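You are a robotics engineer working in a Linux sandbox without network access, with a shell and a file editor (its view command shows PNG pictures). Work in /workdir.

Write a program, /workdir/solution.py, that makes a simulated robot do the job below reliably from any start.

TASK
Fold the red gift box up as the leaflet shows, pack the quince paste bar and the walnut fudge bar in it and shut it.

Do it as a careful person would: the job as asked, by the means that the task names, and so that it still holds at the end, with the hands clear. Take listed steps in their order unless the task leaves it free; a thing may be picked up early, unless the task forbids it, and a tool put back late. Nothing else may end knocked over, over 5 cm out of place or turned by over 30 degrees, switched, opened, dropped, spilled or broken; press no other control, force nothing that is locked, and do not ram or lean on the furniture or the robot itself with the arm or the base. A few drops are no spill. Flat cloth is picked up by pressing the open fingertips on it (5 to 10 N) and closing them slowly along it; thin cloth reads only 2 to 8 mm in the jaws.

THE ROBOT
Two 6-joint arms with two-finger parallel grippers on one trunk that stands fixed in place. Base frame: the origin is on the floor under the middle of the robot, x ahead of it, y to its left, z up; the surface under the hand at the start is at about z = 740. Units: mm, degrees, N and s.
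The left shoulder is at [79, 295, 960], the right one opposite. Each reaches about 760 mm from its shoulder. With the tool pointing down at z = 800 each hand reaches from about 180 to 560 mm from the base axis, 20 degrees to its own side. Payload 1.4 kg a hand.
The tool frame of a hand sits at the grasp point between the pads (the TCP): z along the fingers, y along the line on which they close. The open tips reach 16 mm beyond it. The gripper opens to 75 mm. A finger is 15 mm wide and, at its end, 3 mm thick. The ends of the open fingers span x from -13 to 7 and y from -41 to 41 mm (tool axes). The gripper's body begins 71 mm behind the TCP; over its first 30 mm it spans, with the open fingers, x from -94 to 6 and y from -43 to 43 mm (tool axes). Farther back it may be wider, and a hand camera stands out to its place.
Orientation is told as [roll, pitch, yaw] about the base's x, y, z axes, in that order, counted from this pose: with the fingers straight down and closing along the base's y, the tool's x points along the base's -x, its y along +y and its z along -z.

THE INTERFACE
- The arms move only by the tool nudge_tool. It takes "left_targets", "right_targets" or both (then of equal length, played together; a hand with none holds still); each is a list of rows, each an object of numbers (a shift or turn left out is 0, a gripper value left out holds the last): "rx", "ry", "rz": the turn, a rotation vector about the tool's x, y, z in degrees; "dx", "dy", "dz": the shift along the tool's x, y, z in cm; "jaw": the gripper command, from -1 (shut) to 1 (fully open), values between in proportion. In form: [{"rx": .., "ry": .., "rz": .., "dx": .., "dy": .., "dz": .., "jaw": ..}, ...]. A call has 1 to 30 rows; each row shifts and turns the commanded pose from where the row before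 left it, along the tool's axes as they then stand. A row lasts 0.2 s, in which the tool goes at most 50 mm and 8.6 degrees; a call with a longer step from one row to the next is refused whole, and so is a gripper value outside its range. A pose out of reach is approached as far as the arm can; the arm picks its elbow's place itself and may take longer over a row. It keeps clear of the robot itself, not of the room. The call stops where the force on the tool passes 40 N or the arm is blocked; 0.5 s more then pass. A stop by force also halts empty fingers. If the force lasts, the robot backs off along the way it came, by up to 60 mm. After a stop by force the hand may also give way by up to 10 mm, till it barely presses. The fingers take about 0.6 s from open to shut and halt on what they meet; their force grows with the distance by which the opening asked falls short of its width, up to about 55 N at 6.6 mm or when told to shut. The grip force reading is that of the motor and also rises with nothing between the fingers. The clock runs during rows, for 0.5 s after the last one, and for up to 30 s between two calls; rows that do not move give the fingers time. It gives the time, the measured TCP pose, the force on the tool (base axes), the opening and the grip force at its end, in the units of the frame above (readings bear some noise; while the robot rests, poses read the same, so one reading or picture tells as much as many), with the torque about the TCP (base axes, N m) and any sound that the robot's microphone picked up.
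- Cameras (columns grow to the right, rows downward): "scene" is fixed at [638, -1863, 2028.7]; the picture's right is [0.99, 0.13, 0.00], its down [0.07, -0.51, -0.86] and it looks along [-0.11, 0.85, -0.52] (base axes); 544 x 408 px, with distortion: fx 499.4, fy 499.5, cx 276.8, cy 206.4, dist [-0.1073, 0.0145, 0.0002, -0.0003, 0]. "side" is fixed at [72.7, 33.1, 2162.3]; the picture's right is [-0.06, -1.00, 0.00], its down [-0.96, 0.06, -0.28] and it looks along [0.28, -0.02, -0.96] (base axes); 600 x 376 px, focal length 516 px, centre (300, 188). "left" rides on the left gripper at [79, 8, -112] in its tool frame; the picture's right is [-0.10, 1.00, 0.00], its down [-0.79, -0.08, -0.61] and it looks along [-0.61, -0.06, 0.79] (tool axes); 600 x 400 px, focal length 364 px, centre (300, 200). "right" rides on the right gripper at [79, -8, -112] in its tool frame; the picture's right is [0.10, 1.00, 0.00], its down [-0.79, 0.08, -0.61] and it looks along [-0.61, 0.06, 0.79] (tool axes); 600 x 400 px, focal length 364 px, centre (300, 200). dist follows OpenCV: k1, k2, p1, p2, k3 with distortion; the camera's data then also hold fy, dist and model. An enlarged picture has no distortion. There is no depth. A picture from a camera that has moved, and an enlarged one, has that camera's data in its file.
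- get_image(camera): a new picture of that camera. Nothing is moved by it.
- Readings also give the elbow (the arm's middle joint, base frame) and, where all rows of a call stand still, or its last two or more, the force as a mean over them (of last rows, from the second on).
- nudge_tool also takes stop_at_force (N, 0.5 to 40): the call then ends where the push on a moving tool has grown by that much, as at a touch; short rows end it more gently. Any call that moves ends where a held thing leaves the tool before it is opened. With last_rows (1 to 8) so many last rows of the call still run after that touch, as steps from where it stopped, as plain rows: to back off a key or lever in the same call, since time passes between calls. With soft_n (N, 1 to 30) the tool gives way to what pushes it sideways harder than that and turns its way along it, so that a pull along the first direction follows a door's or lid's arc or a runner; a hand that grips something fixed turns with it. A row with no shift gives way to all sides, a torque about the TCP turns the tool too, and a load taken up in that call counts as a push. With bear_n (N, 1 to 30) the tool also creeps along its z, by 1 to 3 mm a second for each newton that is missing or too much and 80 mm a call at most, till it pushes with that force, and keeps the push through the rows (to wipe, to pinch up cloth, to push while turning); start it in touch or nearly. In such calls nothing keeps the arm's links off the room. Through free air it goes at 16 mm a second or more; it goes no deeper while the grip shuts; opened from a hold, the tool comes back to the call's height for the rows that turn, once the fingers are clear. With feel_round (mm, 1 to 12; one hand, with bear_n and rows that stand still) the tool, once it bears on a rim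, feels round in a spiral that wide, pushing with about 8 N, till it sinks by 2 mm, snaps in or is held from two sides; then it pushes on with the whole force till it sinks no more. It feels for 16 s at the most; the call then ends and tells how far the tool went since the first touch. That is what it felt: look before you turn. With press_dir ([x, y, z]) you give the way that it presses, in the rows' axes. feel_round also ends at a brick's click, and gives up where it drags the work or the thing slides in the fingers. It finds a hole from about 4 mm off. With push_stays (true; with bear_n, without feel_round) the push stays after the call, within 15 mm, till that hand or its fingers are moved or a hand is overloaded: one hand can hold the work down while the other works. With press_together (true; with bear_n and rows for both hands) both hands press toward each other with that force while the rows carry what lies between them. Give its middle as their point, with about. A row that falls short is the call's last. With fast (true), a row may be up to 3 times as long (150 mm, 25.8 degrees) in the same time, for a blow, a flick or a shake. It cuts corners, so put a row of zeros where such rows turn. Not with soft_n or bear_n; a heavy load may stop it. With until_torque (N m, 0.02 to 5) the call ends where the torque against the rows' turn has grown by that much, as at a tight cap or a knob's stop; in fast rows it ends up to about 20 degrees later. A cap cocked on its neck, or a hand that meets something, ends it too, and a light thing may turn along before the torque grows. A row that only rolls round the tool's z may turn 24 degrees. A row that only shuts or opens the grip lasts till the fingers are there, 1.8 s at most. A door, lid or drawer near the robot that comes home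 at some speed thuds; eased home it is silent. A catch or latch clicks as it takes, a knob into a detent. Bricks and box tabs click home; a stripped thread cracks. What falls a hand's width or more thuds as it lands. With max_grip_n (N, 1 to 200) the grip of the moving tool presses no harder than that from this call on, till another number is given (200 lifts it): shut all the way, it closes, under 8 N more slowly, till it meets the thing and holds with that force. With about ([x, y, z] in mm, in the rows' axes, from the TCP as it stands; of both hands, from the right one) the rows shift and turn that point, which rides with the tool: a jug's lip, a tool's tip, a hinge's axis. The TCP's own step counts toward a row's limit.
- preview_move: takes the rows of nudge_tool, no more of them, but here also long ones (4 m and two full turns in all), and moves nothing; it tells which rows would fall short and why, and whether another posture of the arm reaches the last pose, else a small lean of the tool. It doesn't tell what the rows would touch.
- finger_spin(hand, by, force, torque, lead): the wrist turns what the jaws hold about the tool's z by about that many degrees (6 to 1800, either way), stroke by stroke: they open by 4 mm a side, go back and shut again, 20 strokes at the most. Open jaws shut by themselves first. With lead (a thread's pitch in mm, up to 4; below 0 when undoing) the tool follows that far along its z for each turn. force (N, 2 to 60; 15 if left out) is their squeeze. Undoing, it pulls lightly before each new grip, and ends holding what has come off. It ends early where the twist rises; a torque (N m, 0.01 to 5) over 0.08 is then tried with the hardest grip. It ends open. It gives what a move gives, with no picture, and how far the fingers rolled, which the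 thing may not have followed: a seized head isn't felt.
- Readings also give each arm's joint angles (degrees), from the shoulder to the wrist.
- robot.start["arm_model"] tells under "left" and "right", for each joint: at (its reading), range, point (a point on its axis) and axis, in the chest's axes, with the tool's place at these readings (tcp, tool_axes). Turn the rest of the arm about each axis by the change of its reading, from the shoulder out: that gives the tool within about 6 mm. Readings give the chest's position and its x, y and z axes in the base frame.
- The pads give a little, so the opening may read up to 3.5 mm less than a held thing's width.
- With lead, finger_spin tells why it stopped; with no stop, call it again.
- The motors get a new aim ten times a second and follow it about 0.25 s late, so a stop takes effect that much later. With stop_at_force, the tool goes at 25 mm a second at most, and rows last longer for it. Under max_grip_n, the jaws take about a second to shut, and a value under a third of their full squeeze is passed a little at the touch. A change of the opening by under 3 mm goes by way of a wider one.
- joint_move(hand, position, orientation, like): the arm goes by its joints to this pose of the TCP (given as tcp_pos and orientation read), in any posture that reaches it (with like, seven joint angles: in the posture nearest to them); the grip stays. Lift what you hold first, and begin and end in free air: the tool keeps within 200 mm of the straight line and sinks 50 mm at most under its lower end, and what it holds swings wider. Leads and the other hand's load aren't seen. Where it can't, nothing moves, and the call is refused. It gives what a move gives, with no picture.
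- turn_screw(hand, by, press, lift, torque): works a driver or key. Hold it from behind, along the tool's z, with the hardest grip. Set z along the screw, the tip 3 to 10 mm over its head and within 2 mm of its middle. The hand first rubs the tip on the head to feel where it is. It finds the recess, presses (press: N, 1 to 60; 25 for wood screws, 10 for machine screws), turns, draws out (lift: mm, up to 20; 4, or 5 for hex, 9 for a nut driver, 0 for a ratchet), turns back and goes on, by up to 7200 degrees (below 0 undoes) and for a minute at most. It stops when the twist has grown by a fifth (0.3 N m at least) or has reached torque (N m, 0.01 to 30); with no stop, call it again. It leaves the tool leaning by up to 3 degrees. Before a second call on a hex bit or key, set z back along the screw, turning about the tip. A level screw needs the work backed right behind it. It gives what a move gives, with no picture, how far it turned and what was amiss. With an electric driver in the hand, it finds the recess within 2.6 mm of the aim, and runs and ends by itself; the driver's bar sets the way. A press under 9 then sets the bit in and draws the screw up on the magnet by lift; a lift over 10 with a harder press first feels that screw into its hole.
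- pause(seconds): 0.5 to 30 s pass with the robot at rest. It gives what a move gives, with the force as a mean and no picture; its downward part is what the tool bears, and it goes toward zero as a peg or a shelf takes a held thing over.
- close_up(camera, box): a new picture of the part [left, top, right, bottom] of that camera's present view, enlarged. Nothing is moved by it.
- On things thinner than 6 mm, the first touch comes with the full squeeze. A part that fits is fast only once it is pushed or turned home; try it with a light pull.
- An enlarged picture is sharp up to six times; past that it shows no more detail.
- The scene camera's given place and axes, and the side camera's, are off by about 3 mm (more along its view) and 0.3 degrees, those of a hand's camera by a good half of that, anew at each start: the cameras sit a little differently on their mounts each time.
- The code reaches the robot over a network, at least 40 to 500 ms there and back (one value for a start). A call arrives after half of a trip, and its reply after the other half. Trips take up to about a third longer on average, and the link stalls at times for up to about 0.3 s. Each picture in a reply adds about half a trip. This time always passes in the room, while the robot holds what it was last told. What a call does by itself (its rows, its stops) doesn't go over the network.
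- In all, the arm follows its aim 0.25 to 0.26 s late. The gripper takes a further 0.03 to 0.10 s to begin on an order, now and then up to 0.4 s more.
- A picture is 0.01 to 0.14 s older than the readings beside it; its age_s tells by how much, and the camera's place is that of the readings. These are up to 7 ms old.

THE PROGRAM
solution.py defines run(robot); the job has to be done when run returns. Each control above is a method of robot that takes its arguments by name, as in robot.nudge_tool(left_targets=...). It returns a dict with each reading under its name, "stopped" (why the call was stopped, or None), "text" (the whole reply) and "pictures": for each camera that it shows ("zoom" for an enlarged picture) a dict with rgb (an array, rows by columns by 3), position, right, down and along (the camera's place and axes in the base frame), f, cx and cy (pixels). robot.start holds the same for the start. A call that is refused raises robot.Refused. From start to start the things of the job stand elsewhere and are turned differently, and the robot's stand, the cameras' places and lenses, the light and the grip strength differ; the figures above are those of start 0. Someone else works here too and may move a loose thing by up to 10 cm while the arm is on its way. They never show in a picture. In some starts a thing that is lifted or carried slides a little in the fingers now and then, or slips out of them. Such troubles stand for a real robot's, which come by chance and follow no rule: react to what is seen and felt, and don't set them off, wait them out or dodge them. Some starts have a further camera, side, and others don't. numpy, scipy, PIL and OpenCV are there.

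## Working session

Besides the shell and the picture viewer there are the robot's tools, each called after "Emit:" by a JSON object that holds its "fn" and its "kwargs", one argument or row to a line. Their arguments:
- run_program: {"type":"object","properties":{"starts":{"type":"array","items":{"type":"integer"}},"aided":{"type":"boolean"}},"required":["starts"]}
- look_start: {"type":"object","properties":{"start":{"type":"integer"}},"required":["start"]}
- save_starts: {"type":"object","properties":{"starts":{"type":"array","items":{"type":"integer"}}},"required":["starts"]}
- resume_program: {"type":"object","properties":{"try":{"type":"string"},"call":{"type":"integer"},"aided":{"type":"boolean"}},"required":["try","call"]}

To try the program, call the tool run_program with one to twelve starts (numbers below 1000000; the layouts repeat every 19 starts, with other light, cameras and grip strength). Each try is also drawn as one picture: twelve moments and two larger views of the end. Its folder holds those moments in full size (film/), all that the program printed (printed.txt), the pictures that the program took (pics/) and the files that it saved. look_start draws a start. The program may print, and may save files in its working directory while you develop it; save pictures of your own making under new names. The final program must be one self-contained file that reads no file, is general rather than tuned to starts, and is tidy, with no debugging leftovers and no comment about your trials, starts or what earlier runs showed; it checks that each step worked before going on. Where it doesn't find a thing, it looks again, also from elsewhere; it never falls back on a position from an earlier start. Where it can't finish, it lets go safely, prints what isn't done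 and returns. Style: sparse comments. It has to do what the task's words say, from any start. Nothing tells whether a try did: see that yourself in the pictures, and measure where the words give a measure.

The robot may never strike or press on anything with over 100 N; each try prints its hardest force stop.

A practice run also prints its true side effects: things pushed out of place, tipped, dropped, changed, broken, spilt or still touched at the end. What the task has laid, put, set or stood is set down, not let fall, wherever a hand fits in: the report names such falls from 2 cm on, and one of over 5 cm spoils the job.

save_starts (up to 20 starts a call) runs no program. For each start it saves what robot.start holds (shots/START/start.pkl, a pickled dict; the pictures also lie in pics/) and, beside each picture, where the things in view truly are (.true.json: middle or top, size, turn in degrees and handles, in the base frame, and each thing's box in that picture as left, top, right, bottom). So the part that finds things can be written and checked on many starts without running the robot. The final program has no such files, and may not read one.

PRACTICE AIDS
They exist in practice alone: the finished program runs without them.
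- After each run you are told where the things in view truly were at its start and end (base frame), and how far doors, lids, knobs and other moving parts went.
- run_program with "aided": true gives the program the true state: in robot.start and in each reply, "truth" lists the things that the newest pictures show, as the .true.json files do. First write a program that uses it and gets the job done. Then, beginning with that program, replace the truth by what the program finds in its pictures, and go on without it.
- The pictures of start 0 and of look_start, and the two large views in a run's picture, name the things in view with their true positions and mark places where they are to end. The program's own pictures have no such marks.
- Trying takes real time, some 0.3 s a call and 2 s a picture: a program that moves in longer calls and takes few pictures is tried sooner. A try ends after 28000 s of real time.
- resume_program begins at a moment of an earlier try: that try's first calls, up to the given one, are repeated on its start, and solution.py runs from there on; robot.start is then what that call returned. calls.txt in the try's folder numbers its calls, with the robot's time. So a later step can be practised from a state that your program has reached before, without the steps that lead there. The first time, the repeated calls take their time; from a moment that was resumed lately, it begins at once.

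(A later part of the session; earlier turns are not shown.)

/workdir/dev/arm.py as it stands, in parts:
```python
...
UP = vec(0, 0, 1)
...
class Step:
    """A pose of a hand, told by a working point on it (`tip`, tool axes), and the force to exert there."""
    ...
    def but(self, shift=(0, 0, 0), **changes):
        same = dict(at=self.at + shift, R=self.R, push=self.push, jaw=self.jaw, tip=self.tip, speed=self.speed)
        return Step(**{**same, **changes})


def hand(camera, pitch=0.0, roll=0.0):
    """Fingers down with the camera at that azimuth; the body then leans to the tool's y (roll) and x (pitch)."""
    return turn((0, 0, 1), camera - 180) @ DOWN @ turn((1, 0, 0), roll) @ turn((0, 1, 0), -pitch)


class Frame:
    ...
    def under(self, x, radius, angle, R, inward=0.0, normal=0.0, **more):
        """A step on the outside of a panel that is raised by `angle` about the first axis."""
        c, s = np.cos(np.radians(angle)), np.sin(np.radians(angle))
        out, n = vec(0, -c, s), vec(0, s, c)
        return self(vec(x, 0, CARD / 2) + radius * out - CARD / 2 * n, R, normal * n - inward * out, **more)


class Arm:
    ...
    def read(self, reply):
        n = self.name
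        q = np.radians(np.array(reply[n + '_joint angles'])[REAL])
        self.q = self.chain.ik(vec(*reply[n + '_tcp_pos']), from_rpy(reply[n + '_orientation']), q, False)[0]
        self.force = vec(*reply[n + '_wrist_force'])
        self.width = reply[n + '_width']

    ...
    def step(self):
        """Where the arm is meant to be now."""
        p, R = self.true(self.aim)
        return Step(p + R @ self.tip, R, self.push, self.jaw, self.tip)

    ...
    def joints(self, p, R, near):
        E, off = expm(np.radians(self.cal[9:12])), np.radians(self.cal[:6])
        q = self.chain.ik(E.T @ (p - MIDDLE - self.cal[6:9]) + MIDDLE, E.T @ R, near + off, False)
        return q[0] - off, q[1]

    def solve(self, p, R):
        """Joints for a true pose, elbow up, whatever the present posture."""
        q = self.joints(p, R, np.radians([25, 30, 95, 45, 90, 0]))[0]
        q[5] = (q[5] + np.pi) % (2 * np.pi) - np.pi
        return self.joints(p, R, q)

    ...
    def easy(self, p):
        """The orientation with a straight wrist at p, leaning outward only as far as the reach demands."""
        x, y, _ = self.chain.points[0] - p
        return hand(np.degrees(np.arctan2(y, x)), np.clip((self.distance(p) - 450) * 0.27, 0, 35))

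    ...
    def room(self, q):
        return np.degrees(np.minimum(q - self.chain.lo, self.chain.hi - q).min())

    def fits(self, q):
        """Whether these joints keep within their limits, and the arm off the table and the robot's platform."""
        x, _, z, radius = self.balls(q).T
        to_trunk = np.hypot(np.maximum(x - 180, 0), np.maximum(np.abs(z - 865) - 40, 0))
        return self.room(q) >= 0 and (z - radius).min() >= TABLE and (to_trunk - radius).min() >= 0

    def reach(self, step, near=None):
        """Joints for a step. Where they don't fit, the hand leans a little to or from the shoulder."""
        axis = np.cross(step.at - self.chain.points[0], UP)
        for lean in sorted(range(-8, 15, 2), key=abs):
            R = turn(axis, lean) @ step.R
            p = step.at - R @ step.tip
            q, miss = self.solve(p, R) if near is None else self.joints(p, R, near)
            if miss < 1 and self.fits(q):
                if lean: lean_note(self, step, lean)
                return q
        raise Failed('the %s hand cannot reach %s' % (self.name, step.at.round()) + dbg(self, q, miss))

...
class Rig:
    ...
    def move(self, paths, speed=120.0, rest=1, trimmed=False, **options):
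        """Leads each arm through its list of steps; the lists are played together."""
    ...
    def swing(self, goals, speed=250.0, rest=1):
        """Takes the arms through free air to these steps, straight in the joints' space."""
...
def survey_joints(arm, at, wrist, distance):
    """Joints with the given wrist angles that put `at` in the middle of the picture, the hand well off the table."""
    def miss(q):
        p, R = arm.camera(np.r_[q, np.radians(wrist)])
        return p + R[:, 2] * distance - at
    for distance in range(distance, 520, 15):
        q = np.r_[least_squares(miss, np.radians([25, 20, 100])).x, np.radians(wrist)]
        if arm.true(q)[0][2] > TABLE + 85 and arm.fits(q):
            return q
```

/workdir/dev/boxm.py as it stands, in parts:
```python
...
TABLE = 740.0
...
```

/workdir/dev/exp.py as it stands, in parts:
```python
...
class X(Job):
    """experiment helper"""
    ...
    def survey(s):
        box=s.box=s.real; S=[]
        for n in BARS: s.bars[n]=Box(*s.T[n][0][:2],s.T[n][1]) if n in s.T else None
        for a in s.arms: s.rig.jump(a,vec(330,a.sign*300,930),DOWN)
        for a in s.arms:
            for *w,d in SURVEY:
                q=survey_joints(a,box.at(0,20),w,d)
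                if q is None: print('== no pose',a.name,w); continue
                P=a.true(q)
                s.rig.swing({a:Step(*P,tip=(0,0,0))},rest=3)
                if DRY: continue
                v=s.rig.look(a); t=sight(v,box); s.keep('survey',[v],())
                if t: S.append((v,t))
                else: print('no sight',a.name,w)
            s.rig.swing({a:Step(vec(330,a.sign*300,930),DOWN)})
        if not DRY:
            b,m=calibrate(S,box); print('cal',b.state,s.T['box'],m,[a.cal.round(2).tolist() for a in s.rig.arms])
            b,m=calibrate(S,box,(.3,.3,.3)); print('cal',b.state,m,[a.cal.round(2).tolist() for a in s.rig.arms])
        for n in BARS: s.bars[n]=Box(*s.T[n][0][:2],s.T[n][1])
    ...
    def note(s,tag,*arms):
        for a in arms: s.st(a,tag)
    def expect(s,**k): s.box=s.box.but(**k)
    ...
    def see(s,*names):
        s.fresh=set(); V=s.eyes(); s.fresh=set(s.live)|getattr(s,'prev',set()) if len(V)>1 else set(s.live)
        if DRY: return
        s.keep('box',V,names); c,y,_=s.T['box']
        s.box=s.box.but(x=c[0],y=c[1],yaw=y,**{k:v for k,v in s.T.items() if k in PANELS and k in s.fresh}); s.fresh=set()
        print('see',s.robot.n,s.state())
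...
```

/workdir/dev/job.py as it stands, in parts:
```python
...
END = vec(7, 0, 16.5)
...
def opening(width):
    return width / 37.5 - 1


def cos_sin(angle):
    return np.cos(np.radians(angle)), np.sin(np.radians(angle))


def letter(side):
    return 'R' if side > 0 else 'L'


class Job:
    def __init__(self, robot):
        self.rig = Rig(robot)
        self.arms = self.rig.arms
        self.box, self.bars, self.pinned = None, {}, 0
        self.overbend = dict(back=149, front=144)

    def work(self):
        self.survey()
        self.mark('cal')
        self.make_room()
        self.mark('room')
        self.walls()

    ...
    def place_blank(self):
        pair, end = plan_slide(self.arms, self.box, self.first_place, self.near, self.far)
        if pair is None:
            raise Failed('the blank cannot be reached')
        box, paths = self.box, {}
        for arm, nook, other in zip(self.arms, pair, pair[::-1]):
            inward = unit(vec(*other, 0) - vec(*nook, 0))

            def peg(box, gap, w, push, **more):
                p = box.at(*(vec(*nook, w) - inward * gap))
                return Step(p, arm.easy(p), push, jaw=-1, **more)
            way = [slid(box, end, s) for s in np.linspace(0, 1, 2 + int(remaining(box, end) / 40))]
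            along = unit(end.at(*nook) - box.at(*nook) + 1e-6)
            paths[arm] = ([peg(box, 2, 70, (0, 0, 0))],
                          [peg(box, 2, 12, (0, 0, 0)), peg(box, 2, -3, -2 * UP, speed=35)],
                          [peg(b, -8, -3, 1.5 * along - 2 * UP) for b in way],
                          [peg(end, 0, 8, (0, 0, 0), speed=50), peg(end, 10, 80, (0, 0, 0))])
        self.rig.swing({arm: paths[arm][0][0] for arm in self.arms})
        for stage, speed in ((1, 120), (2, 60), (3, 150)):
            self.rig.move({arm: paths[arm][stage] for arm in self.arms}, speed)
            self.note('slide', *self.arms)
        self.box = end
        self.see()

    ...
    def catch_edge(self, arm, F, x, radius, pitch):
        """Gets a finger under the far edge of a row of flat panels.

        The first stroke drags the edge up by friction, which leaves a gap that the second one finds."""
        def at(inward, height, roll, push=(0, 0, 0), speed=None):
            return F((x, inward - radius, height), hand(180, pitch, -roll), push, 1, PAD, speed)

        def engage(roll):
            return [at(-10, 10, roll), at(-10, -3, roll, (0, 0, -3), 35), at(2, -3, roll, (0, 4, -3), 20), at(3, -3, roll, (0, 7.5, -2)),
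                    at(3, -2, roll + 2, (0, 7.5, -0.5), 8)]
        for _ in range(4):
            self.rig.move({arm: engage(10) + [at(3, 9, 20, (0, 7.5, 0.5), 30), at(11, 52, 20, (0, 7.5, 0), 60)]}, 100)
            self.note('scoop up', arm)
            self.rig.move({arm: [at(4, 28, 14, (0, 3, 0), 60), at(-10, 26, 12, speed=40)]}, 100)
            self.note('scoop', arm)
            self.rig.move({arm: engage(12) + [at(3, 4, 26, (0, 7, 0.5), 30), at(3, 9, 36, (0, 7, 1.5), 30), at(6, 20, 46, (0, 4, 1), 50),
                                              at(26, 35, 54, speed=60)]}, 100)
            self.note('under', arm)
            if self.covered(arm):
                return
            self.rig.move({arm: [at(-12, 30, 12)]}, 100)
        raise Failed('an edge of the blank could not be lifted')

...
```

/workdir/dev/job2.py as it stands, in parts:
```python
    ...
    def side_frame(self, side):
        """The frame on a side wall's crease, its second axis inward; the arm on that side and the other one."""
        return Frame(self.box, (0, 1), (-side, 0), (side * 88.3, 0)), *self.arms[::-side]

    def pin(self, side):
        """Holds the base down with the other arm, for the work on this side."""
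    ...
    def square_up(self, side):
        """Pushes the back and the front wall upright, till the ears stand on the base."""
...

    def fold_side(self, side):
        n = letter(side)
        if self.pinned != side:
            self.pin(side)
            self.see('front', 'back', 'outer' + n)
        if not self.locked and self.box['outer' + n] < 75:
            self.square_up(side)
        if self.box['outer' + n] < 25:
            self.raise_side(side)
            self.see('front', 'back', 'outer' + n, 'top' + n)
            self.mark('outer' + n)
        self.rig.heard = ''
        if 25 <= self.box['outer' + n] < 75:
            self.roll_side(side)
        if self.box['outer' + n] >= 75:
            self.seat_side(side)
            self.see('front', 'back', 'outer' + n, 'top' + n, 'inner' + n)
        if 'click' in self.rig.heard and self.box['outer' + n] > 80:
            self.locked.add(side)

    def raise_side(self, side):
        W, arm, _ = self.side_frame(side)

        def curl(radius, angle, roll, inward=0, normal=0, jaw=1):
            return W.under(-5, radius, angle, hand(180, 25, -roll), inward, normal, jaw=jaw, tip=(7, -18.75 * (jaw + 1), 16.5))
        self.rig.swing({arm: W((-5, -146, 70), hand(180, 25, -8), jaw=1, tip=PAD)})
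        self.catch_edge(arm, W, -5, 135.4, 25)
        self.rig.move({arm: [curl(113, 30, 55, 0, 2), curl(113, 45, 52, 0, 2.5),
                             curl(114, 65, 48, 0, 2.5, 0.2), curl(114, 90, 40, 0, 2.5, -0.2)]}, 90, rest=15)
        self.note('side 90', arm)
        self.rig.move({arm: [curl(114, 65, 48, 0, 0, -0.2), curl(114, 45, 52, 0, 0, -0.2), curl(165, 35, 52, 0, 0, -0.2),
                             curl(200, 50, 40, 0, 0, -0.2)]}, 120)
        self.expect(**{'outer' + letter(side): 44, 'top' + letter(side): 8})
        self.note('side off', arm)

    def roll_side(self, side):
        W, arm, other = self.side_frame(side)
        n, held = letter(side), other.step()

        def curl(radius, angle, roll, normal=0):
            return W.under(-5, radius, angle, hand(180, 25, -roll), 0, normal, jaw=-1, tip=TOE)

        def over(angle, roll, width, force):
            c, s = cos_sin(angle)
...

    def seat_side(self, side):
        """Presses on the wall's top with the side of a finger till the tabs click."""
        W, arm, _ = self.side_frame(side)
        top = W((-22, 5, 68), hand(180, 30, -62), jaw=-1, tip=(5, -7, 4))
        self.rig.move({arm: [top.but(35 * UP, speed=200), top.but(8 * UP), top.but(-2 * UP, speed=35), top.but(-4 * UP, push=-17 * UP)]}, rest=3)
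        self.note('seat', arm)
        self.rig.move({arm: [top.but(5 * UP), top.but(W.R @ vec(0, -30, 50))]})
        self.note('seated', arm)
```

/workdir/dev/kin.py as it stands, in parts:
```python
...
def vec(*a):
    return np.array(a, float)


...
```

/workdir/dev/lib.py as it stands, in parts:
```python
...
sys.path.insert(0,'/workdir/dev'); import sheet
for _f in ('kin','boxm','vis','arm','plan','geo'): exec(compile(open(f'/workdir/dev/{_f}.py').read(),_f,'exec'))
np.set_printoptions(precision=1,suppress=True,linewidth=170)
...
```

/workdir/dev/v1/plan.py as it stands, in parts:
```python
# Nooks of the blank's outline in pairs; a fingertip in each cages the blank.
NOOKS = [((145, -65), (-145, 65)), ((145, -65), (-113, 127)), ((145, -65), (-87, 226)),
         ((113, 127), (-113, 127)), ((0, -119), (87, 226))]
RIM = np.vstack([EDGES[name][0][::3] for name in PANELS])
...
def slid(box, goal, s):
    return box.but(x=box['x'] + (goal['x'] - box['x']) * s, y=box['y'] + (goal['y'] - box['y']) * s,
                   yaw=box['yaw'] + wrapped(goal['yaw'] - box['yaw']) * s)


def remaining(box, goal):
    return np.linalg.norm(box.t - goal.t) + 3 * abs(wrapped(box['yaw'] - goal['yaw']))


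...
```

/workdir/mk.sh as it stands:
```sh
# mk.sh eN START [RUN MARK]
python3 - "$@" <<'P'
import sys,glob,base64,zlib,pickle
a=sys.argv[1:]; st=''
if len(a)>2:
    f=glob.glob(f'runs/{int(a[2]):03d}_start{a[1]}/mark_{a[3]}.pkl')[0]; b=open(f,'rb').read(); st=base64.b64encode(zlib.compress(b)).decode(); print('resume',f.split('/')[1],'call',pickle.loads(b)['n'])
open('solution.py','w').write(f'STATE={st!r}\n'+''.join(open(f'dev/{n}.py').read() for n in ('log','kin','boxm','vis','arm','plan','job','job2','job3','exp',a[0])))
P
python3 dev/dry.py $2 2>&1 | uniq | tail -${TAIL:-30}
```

```bash
cd /workdir; python3 - <<'P'
def sub(f,a,b):
    s=open(f).read(); assert s.count(a)==1,(f,a,s.count(a)); open(f,'w').write(s.replace(a,b))
sub('dev/arm.py','''    def fits(self, q):
        """Whether these joints keep within their limits, and the arm off the table and the robot's platform."""''','''    def fits(self, q, margin=0):
        """Whether these joints keep within their limits, the elbow bent and the arm off the table and the robot's platform."""''')
sub('dev/arm.py','return self.room(q) >= 0 and (z - radius).min() >= TABLE and (to_trunk - radius).min() >= 0','return self.room(q) >= 0 and q[2] > 0.45 and min((z - radius).min() - TABLE, (to_trunk - radius).min()) >= margin')
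sub('dev/arm.py','''            q, miss = self.solve(p, R) if near is None else self.joints(p, R, near)
''','''            q, miss = self.solve(p, R) if near is None else self.joints(p, R, near)
''')
sub('dev/arm.py','TABLE + 85 and arm.fits(q):','TABLE + 85 and arm.fits(q, 25):')
sub('dev/plan.py','''NOOKS = [((145, -65), (-145, 65)), ((145, -65), (-113, 127)), ((145, -65), (-87, 226)),
         ((113, 127), (-113, 127)), ((0, -119), (87, 226))]''','''NOOKS = [((145, -65), (-145, 65)), ((145, -65), (-113, 127)), ((145, -65), (-87, 226)), ((113, 127), (-113, 127))]''')
s=open('dev/job.py').read()
old=s[s.index("            def peg(box, gap, w, push, **more):"):s.index("        self.rig.swing({arm: paths[arm][0][0]")]
sub('dev/job.py',old,'''            def peg(box, gap, w, push=(0, 0, 0), squeeze=0.0, **more):
                p = box.at(*(vec(*nook, w) - inward * gap))
                return Step(p, arm.easy(p), push + squeeze * box.R @ inward, jaw=-1, **more)
            way = [slid(box, end, s) for s in np.linspace(0, 1, 2 + int(remaining(box, end) / 40))]
            moves = [b.at(*nook) - a.at(*nook) for a, b in zip(way, way[1:])]
            drag = [3 * move / (np.linalg.norm(move) + 3) for move in moves]
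            paths[arm] = ([peg(box, 3, 70)],
                          [peg(box, 3, 14), peg(box, 3, -2, -1.5 * UP, speed=30), peg(box, -5, -2, -1.5 * UP, 4, speed=20)],
                          [peg(b, -5, -2, push - UP, 3) for b, push in zip(way, drag[:1] + drag)] + [peg(end, -5, -2, -UP, 3)],
                          [peg(end, 0, 0, speed=20), peg(end, 3, 10, speed=30), peg(end, 10, 80)])
''')
old=s[s.index("        def engage(roll):"):s.index("            self.note('scoop up', arm)")]
sub('dev/job.py',old,'''        def engage(roll):
            self.rig.move({arm: [at(-10, 14, roll), at(-10, -2, roll, (0, 0, -2), 25), at(2, -3, roll, (0, 5, -2), 20), at(3, -3, roll, (0, 7.5, -2))]},
                          80, rest=2)
            self.rig.move({arm: [at(3, -2, roll + 2, (0, 7.5, -0.5))]}, rest=0)
            self.note('engaged', arm)
        for _ in range(4):
            engage(10)
            self.rig.move({arm: [at(3, 9, 20, (0, 7.5, 0.5), 20), at(6, 28, 20, (0, 7.5, 0)), at(14, 48, 20, (0, 7, 0))]}, 50)
''')
sub('dev/job.py','''            self.rig.move({arm: engage(12) + [at(3, 4, 26, (0, 7, 0.5), 30), at(3, 9, 36, (0, 7, 1.5), 30), at(6, 20, 46, (0, 4, 1), 50),
                                              at(26, 35, 54, speed=60)]}, 100)
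''','''            engage(12)
            self.rig.move({arm: [at(3, 4, 26, (0, 7, 0.5)), at(3, 9, 36, (0, 7, 1.5)), at(6, 20, 46, (0, 4, 1), 50), at(26, 35, 54, speed=60)]}, 30)
''')
s=open('dev/job2.py').read()
s=s[:s.index("    def fold_side(self, side):")]+'''    def fold_side(self, side):
        n = letter(side)
        if self.pinned != side:
            self.pin(side)
            self.see('front', 'back', 'outer' + n, 'top' + n, 'inner' + n)
        curled = self.box['top' + n] + self.box['inner' + n] > 65
        if not self.locked and self.box['outer' + n] < 75:
            self.square_up(side)
        if self.box['outer' + n] < 25 and not curled:
            self.raise_side(side)
            self.see('front', 'back', 'outer' + n, 'top' + n)
            self.mark('outer' + n)
        self.rig.heard = ''
        if curled and self.box['outer' + n] >= 75:
            self.seat_side(side)
        elif curled or self.box['outer' + n] >= 25:
            self.roll_side(side, curled)
        self.see('front', 'back', 'outer' + n, 'top' + n, 'inner' + n)
        if self.box['outer' + n] > 80 and (curled or 'click' in self.rig.heard):
            self.locked.add(side)

'''+s[s.index("    def raise_side(self, side):"):s.index("    def roll_side(self, side):")]+'''    def roll_side(self, side, curled):
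        """Rolls the inner wall over the ears and presses its tabs into the base."""
        W, arm, other = self.side_frame(side)
        n, held = letter(side), other.step()

        def curl(radius, angle, roll, normal=0, width=0):
            return W.under(-5, radius, angle, hand(180, 25, -roll), 0, normal, jaw=opening(width), tip=(7, -width / 2, 16.5))

        def over(angle, roll, width, force):
            c, s = cos_sin(angle)
            at = vec(-5, 3.3, 67) + 46 * vec(0, s, c) + (1.3 + angle / 55) * vec(0, -c, s)
            return W(at, hand(180, 30, -roll), force * vec(0, c, -s), opening(width), (7, width / 2 + (3 if angle < 90 else 0), 16.5))

        def pinch(width, height=26, down=0, v=-5):
            return W((v, 3.3, height), hand(180, 30, 0), (0, 0, -down), opening(width), END)
        if curled:
            start = max(self.box['outer' + n] - 20, 5)
            self.rig.swing({arm: curl(150, start + 15, 55, 0, 70)})
            self.rig.move({arm: [curl(100, start, 55, 0, 70), curl(48, start, 55, 0, 70), curl(48, 60, 55, 2, 66), curl(48, 88, 48, 3.5, 60)]}, 60)
            self.note('upright', arm)
            self.rig.move({arm: [curl(48, 88, 20, 3, 54), over(120, 0, 50, 3)]}, 60)
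        else:
            self.rig.swing({arm: curl(200, 45, 48)})
            self.rig.move({arm: [curl(160, 28, 55), curl(112, 30, 55), curl(112, 60, 50, 1), curl(112, 88, 40, 2.5)]}, 120)
            self.note('roll 0', arm)
            self.rig.move({arm: [over(0, 36, 75, 2.5), over(20, 32, 75, 4.5), over(45, 24, 75, 5), over(70, 15, 75, 5), over(95, 5, 75, 5),
                                 over(115, 0, 75, 4.5)]}, 45)
            self.rig.move({arm: [over(125, 0, 64, 4.5)]}, 25)
        self.note('roll 125', arm)
        self.rig.move({arm: [over(140, 0, 50, 4.5), over(160, 0, 28, 4)], other: [held, held.but(push=-6 * UP)]}, 25)
        self.note('roll 160', arm)
        self.rig.move({arm: [pinch(28), pinch(0)]}, 40, rest=4)
        self.note('home', arm)
        # In a light pinch the outer finger slips and the inner one drags the tabs down.
        for force in (17, 21, 24)[:self.presses]:
            if self.rig.heard.count('click') < 2:
                self.rig.move({arm: [pinch(14), pinch(14, 30)]}, 40)
                self.rig.move({arm: [pinch(0, 30)]}, rest=5, max_grip_n=5)
                self.note('light', arm)
                self.rig.move({arm: [pinch(0, 28, 8), pinch(0, 26, force)]}, 10, rest=2)
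                self.note('down', arm)
                self.rig.move({arm: [pinch(0)]})
        self.presses = 3
        self.rig.move({arm: [pinch(40), pinch(40, 110, v=-30)], other: [held, held]}, max_grip_n=200)
        folds = (90, 79, 100) if 'click' in self.rig.heard else (51, 54, 59)
        self.expect(**dict(zip(('outer' + n, 'top' + n, 'inner' + n), folds)))
        self.note('rolled', arm)

'''+s[s.index("    def seat_side(self, side):"):]
open('dev/job2.py','w').write(s)
sub('dev/job.py',"        self.overbend = dict(back=149, front=144)\n","        self.overbend, self.presses = dict(back=149, front=144), 3\n")
sub('dev/exp.py',"q=survey_joints(a,box.at(0,20),w,d)","q=survey_joints(a,np.maximum(box.at(0,20),(400,-1e3,0)),w,d)")
P
cat > dev/e36.py <<'P'
class Y(X):
    def mark(s,name):
        X.mark(s,name)
        if name=='rollL' and s.side>0: s.presses=0
def go(robot):
    Y(robot).work()
P
cat dryall.sh; sh mk.sh e36 25; time sh dryall.sh
```

```text
export OMP_NUM_THREADS=1 OPENBLAS_NUM_THREADS=1
echo ${@:-$(seq 0 18)} | tr ' ' '\n' | xargs -P2 -I{} sh -c 'echo "s{} $(python3 dev/dry.py {} 2>&1 | uniq | tail -4 | cut -c1-170)"'
== no pose left [15, 103, 0]
sim time 614.2999999999995
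s0 == no pose left [15, 103, 0]
== no pose right [15, 103, 0]
sim time 602.9999999999972
s1 == no pose left [15, 103, 0]
sim time 636.1000000000022
s2 sim time 602.5999999999973
s3 == no pose right [15, 103, 0]
sim time 604.4999999999976
s4 == no pose left [15, 103, 0]
== no pose right [15, 103, 0]
sim time 598.3999999999967
s5 == no pose left [15, 103, 0]
== no pose right [15, 103, 0]
sim time 599.799999999997
s7 == lean right 2 [339. 101. 940.]
sim time 604.1999999999975
s6 == no pose left [15, 103, 0]
sim time 614.4999999999995
s8 == no pose left [15, 103, 0]
== no pose right [15, 103, 0]
sim time 586.0999999999939
s9 == no pose left [15, 103, 0]
== no pose right [15, 103, 0]
sim time 603.5999999999974
s10 == no pose left [15, 103, 0]
sim time 602.8999999999972
s11 == no pose left [15, 103, 0]
== no pose right [15, 103, 0]
sim time 621.0999999999993
s12 == no pose left [15, 103, 0]
sim time 635.500000000002
s13 == no pose left [15, 103, 0]
== no pose right [50, 112, 70]
== no pose right [15, 103, 0]
sim time 592.4999999999952
s14 == no pose left [15, 103, 0]
sim time 626.9000000000004
s15 == no pose left [15, 103, 0]
== no pose right [15, 103, 0]
sim time 601.3999999999974
s16 == no pose left [15, 103, 0]
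== no pose right [15, 103, 0]
sim time 618.6999999999995
s17 == no pose right [15, 103, 0]
sim time 618.1999999999995
s18 == no pose left [15, 103, 0]
== no pose right [15, 103, 0]
== lean left -2 [318. -11. 841.]
sim time 600.399999999997
real	5m48.512s
user	11m1.274s
sys	0m5.797s
```

```bash
cd /workdir; python3 - <<'P'
def sub(f,a,b):
    s=open(f).read(); assert s.count(a)==1,(f,a,s.count(a)); open(f,'w').write(s.replace(a,b))
sub('dev/arm.py','min((z - radius).min() - TABLE, (to_trunk - radius).min()) >= margin','(z - radius).min() >= TABLE and (to_trunk - radius).min() >= margin')
P
cat > dev/sub.py <<'P'
def sub(f,a,b):
    f='/workdir/dev/'+f+'.py'; s=open(f).read(); assert s.count(a)==1,(f,a,s.count(a)); open(f,'w').write(s.replace(a,b))
def between(f,a,z,b):
    f='/workdir/dev/'+f+'.py'; s=open(f).read(); assert s.count(a)==1,(f,a,s.count(a)); i=s.index(a); j=s.index(z,i) if z else len(s); open(f,'w').write(s[:i]+b+s[j:])
P
sh mk.sh e36 37
```

```text
== no pose left [15, 103, 0]
== no pose right [15, 103, 0]
== lean left -2 [318. -11. 841.]
sim time 600.1999999999969
```

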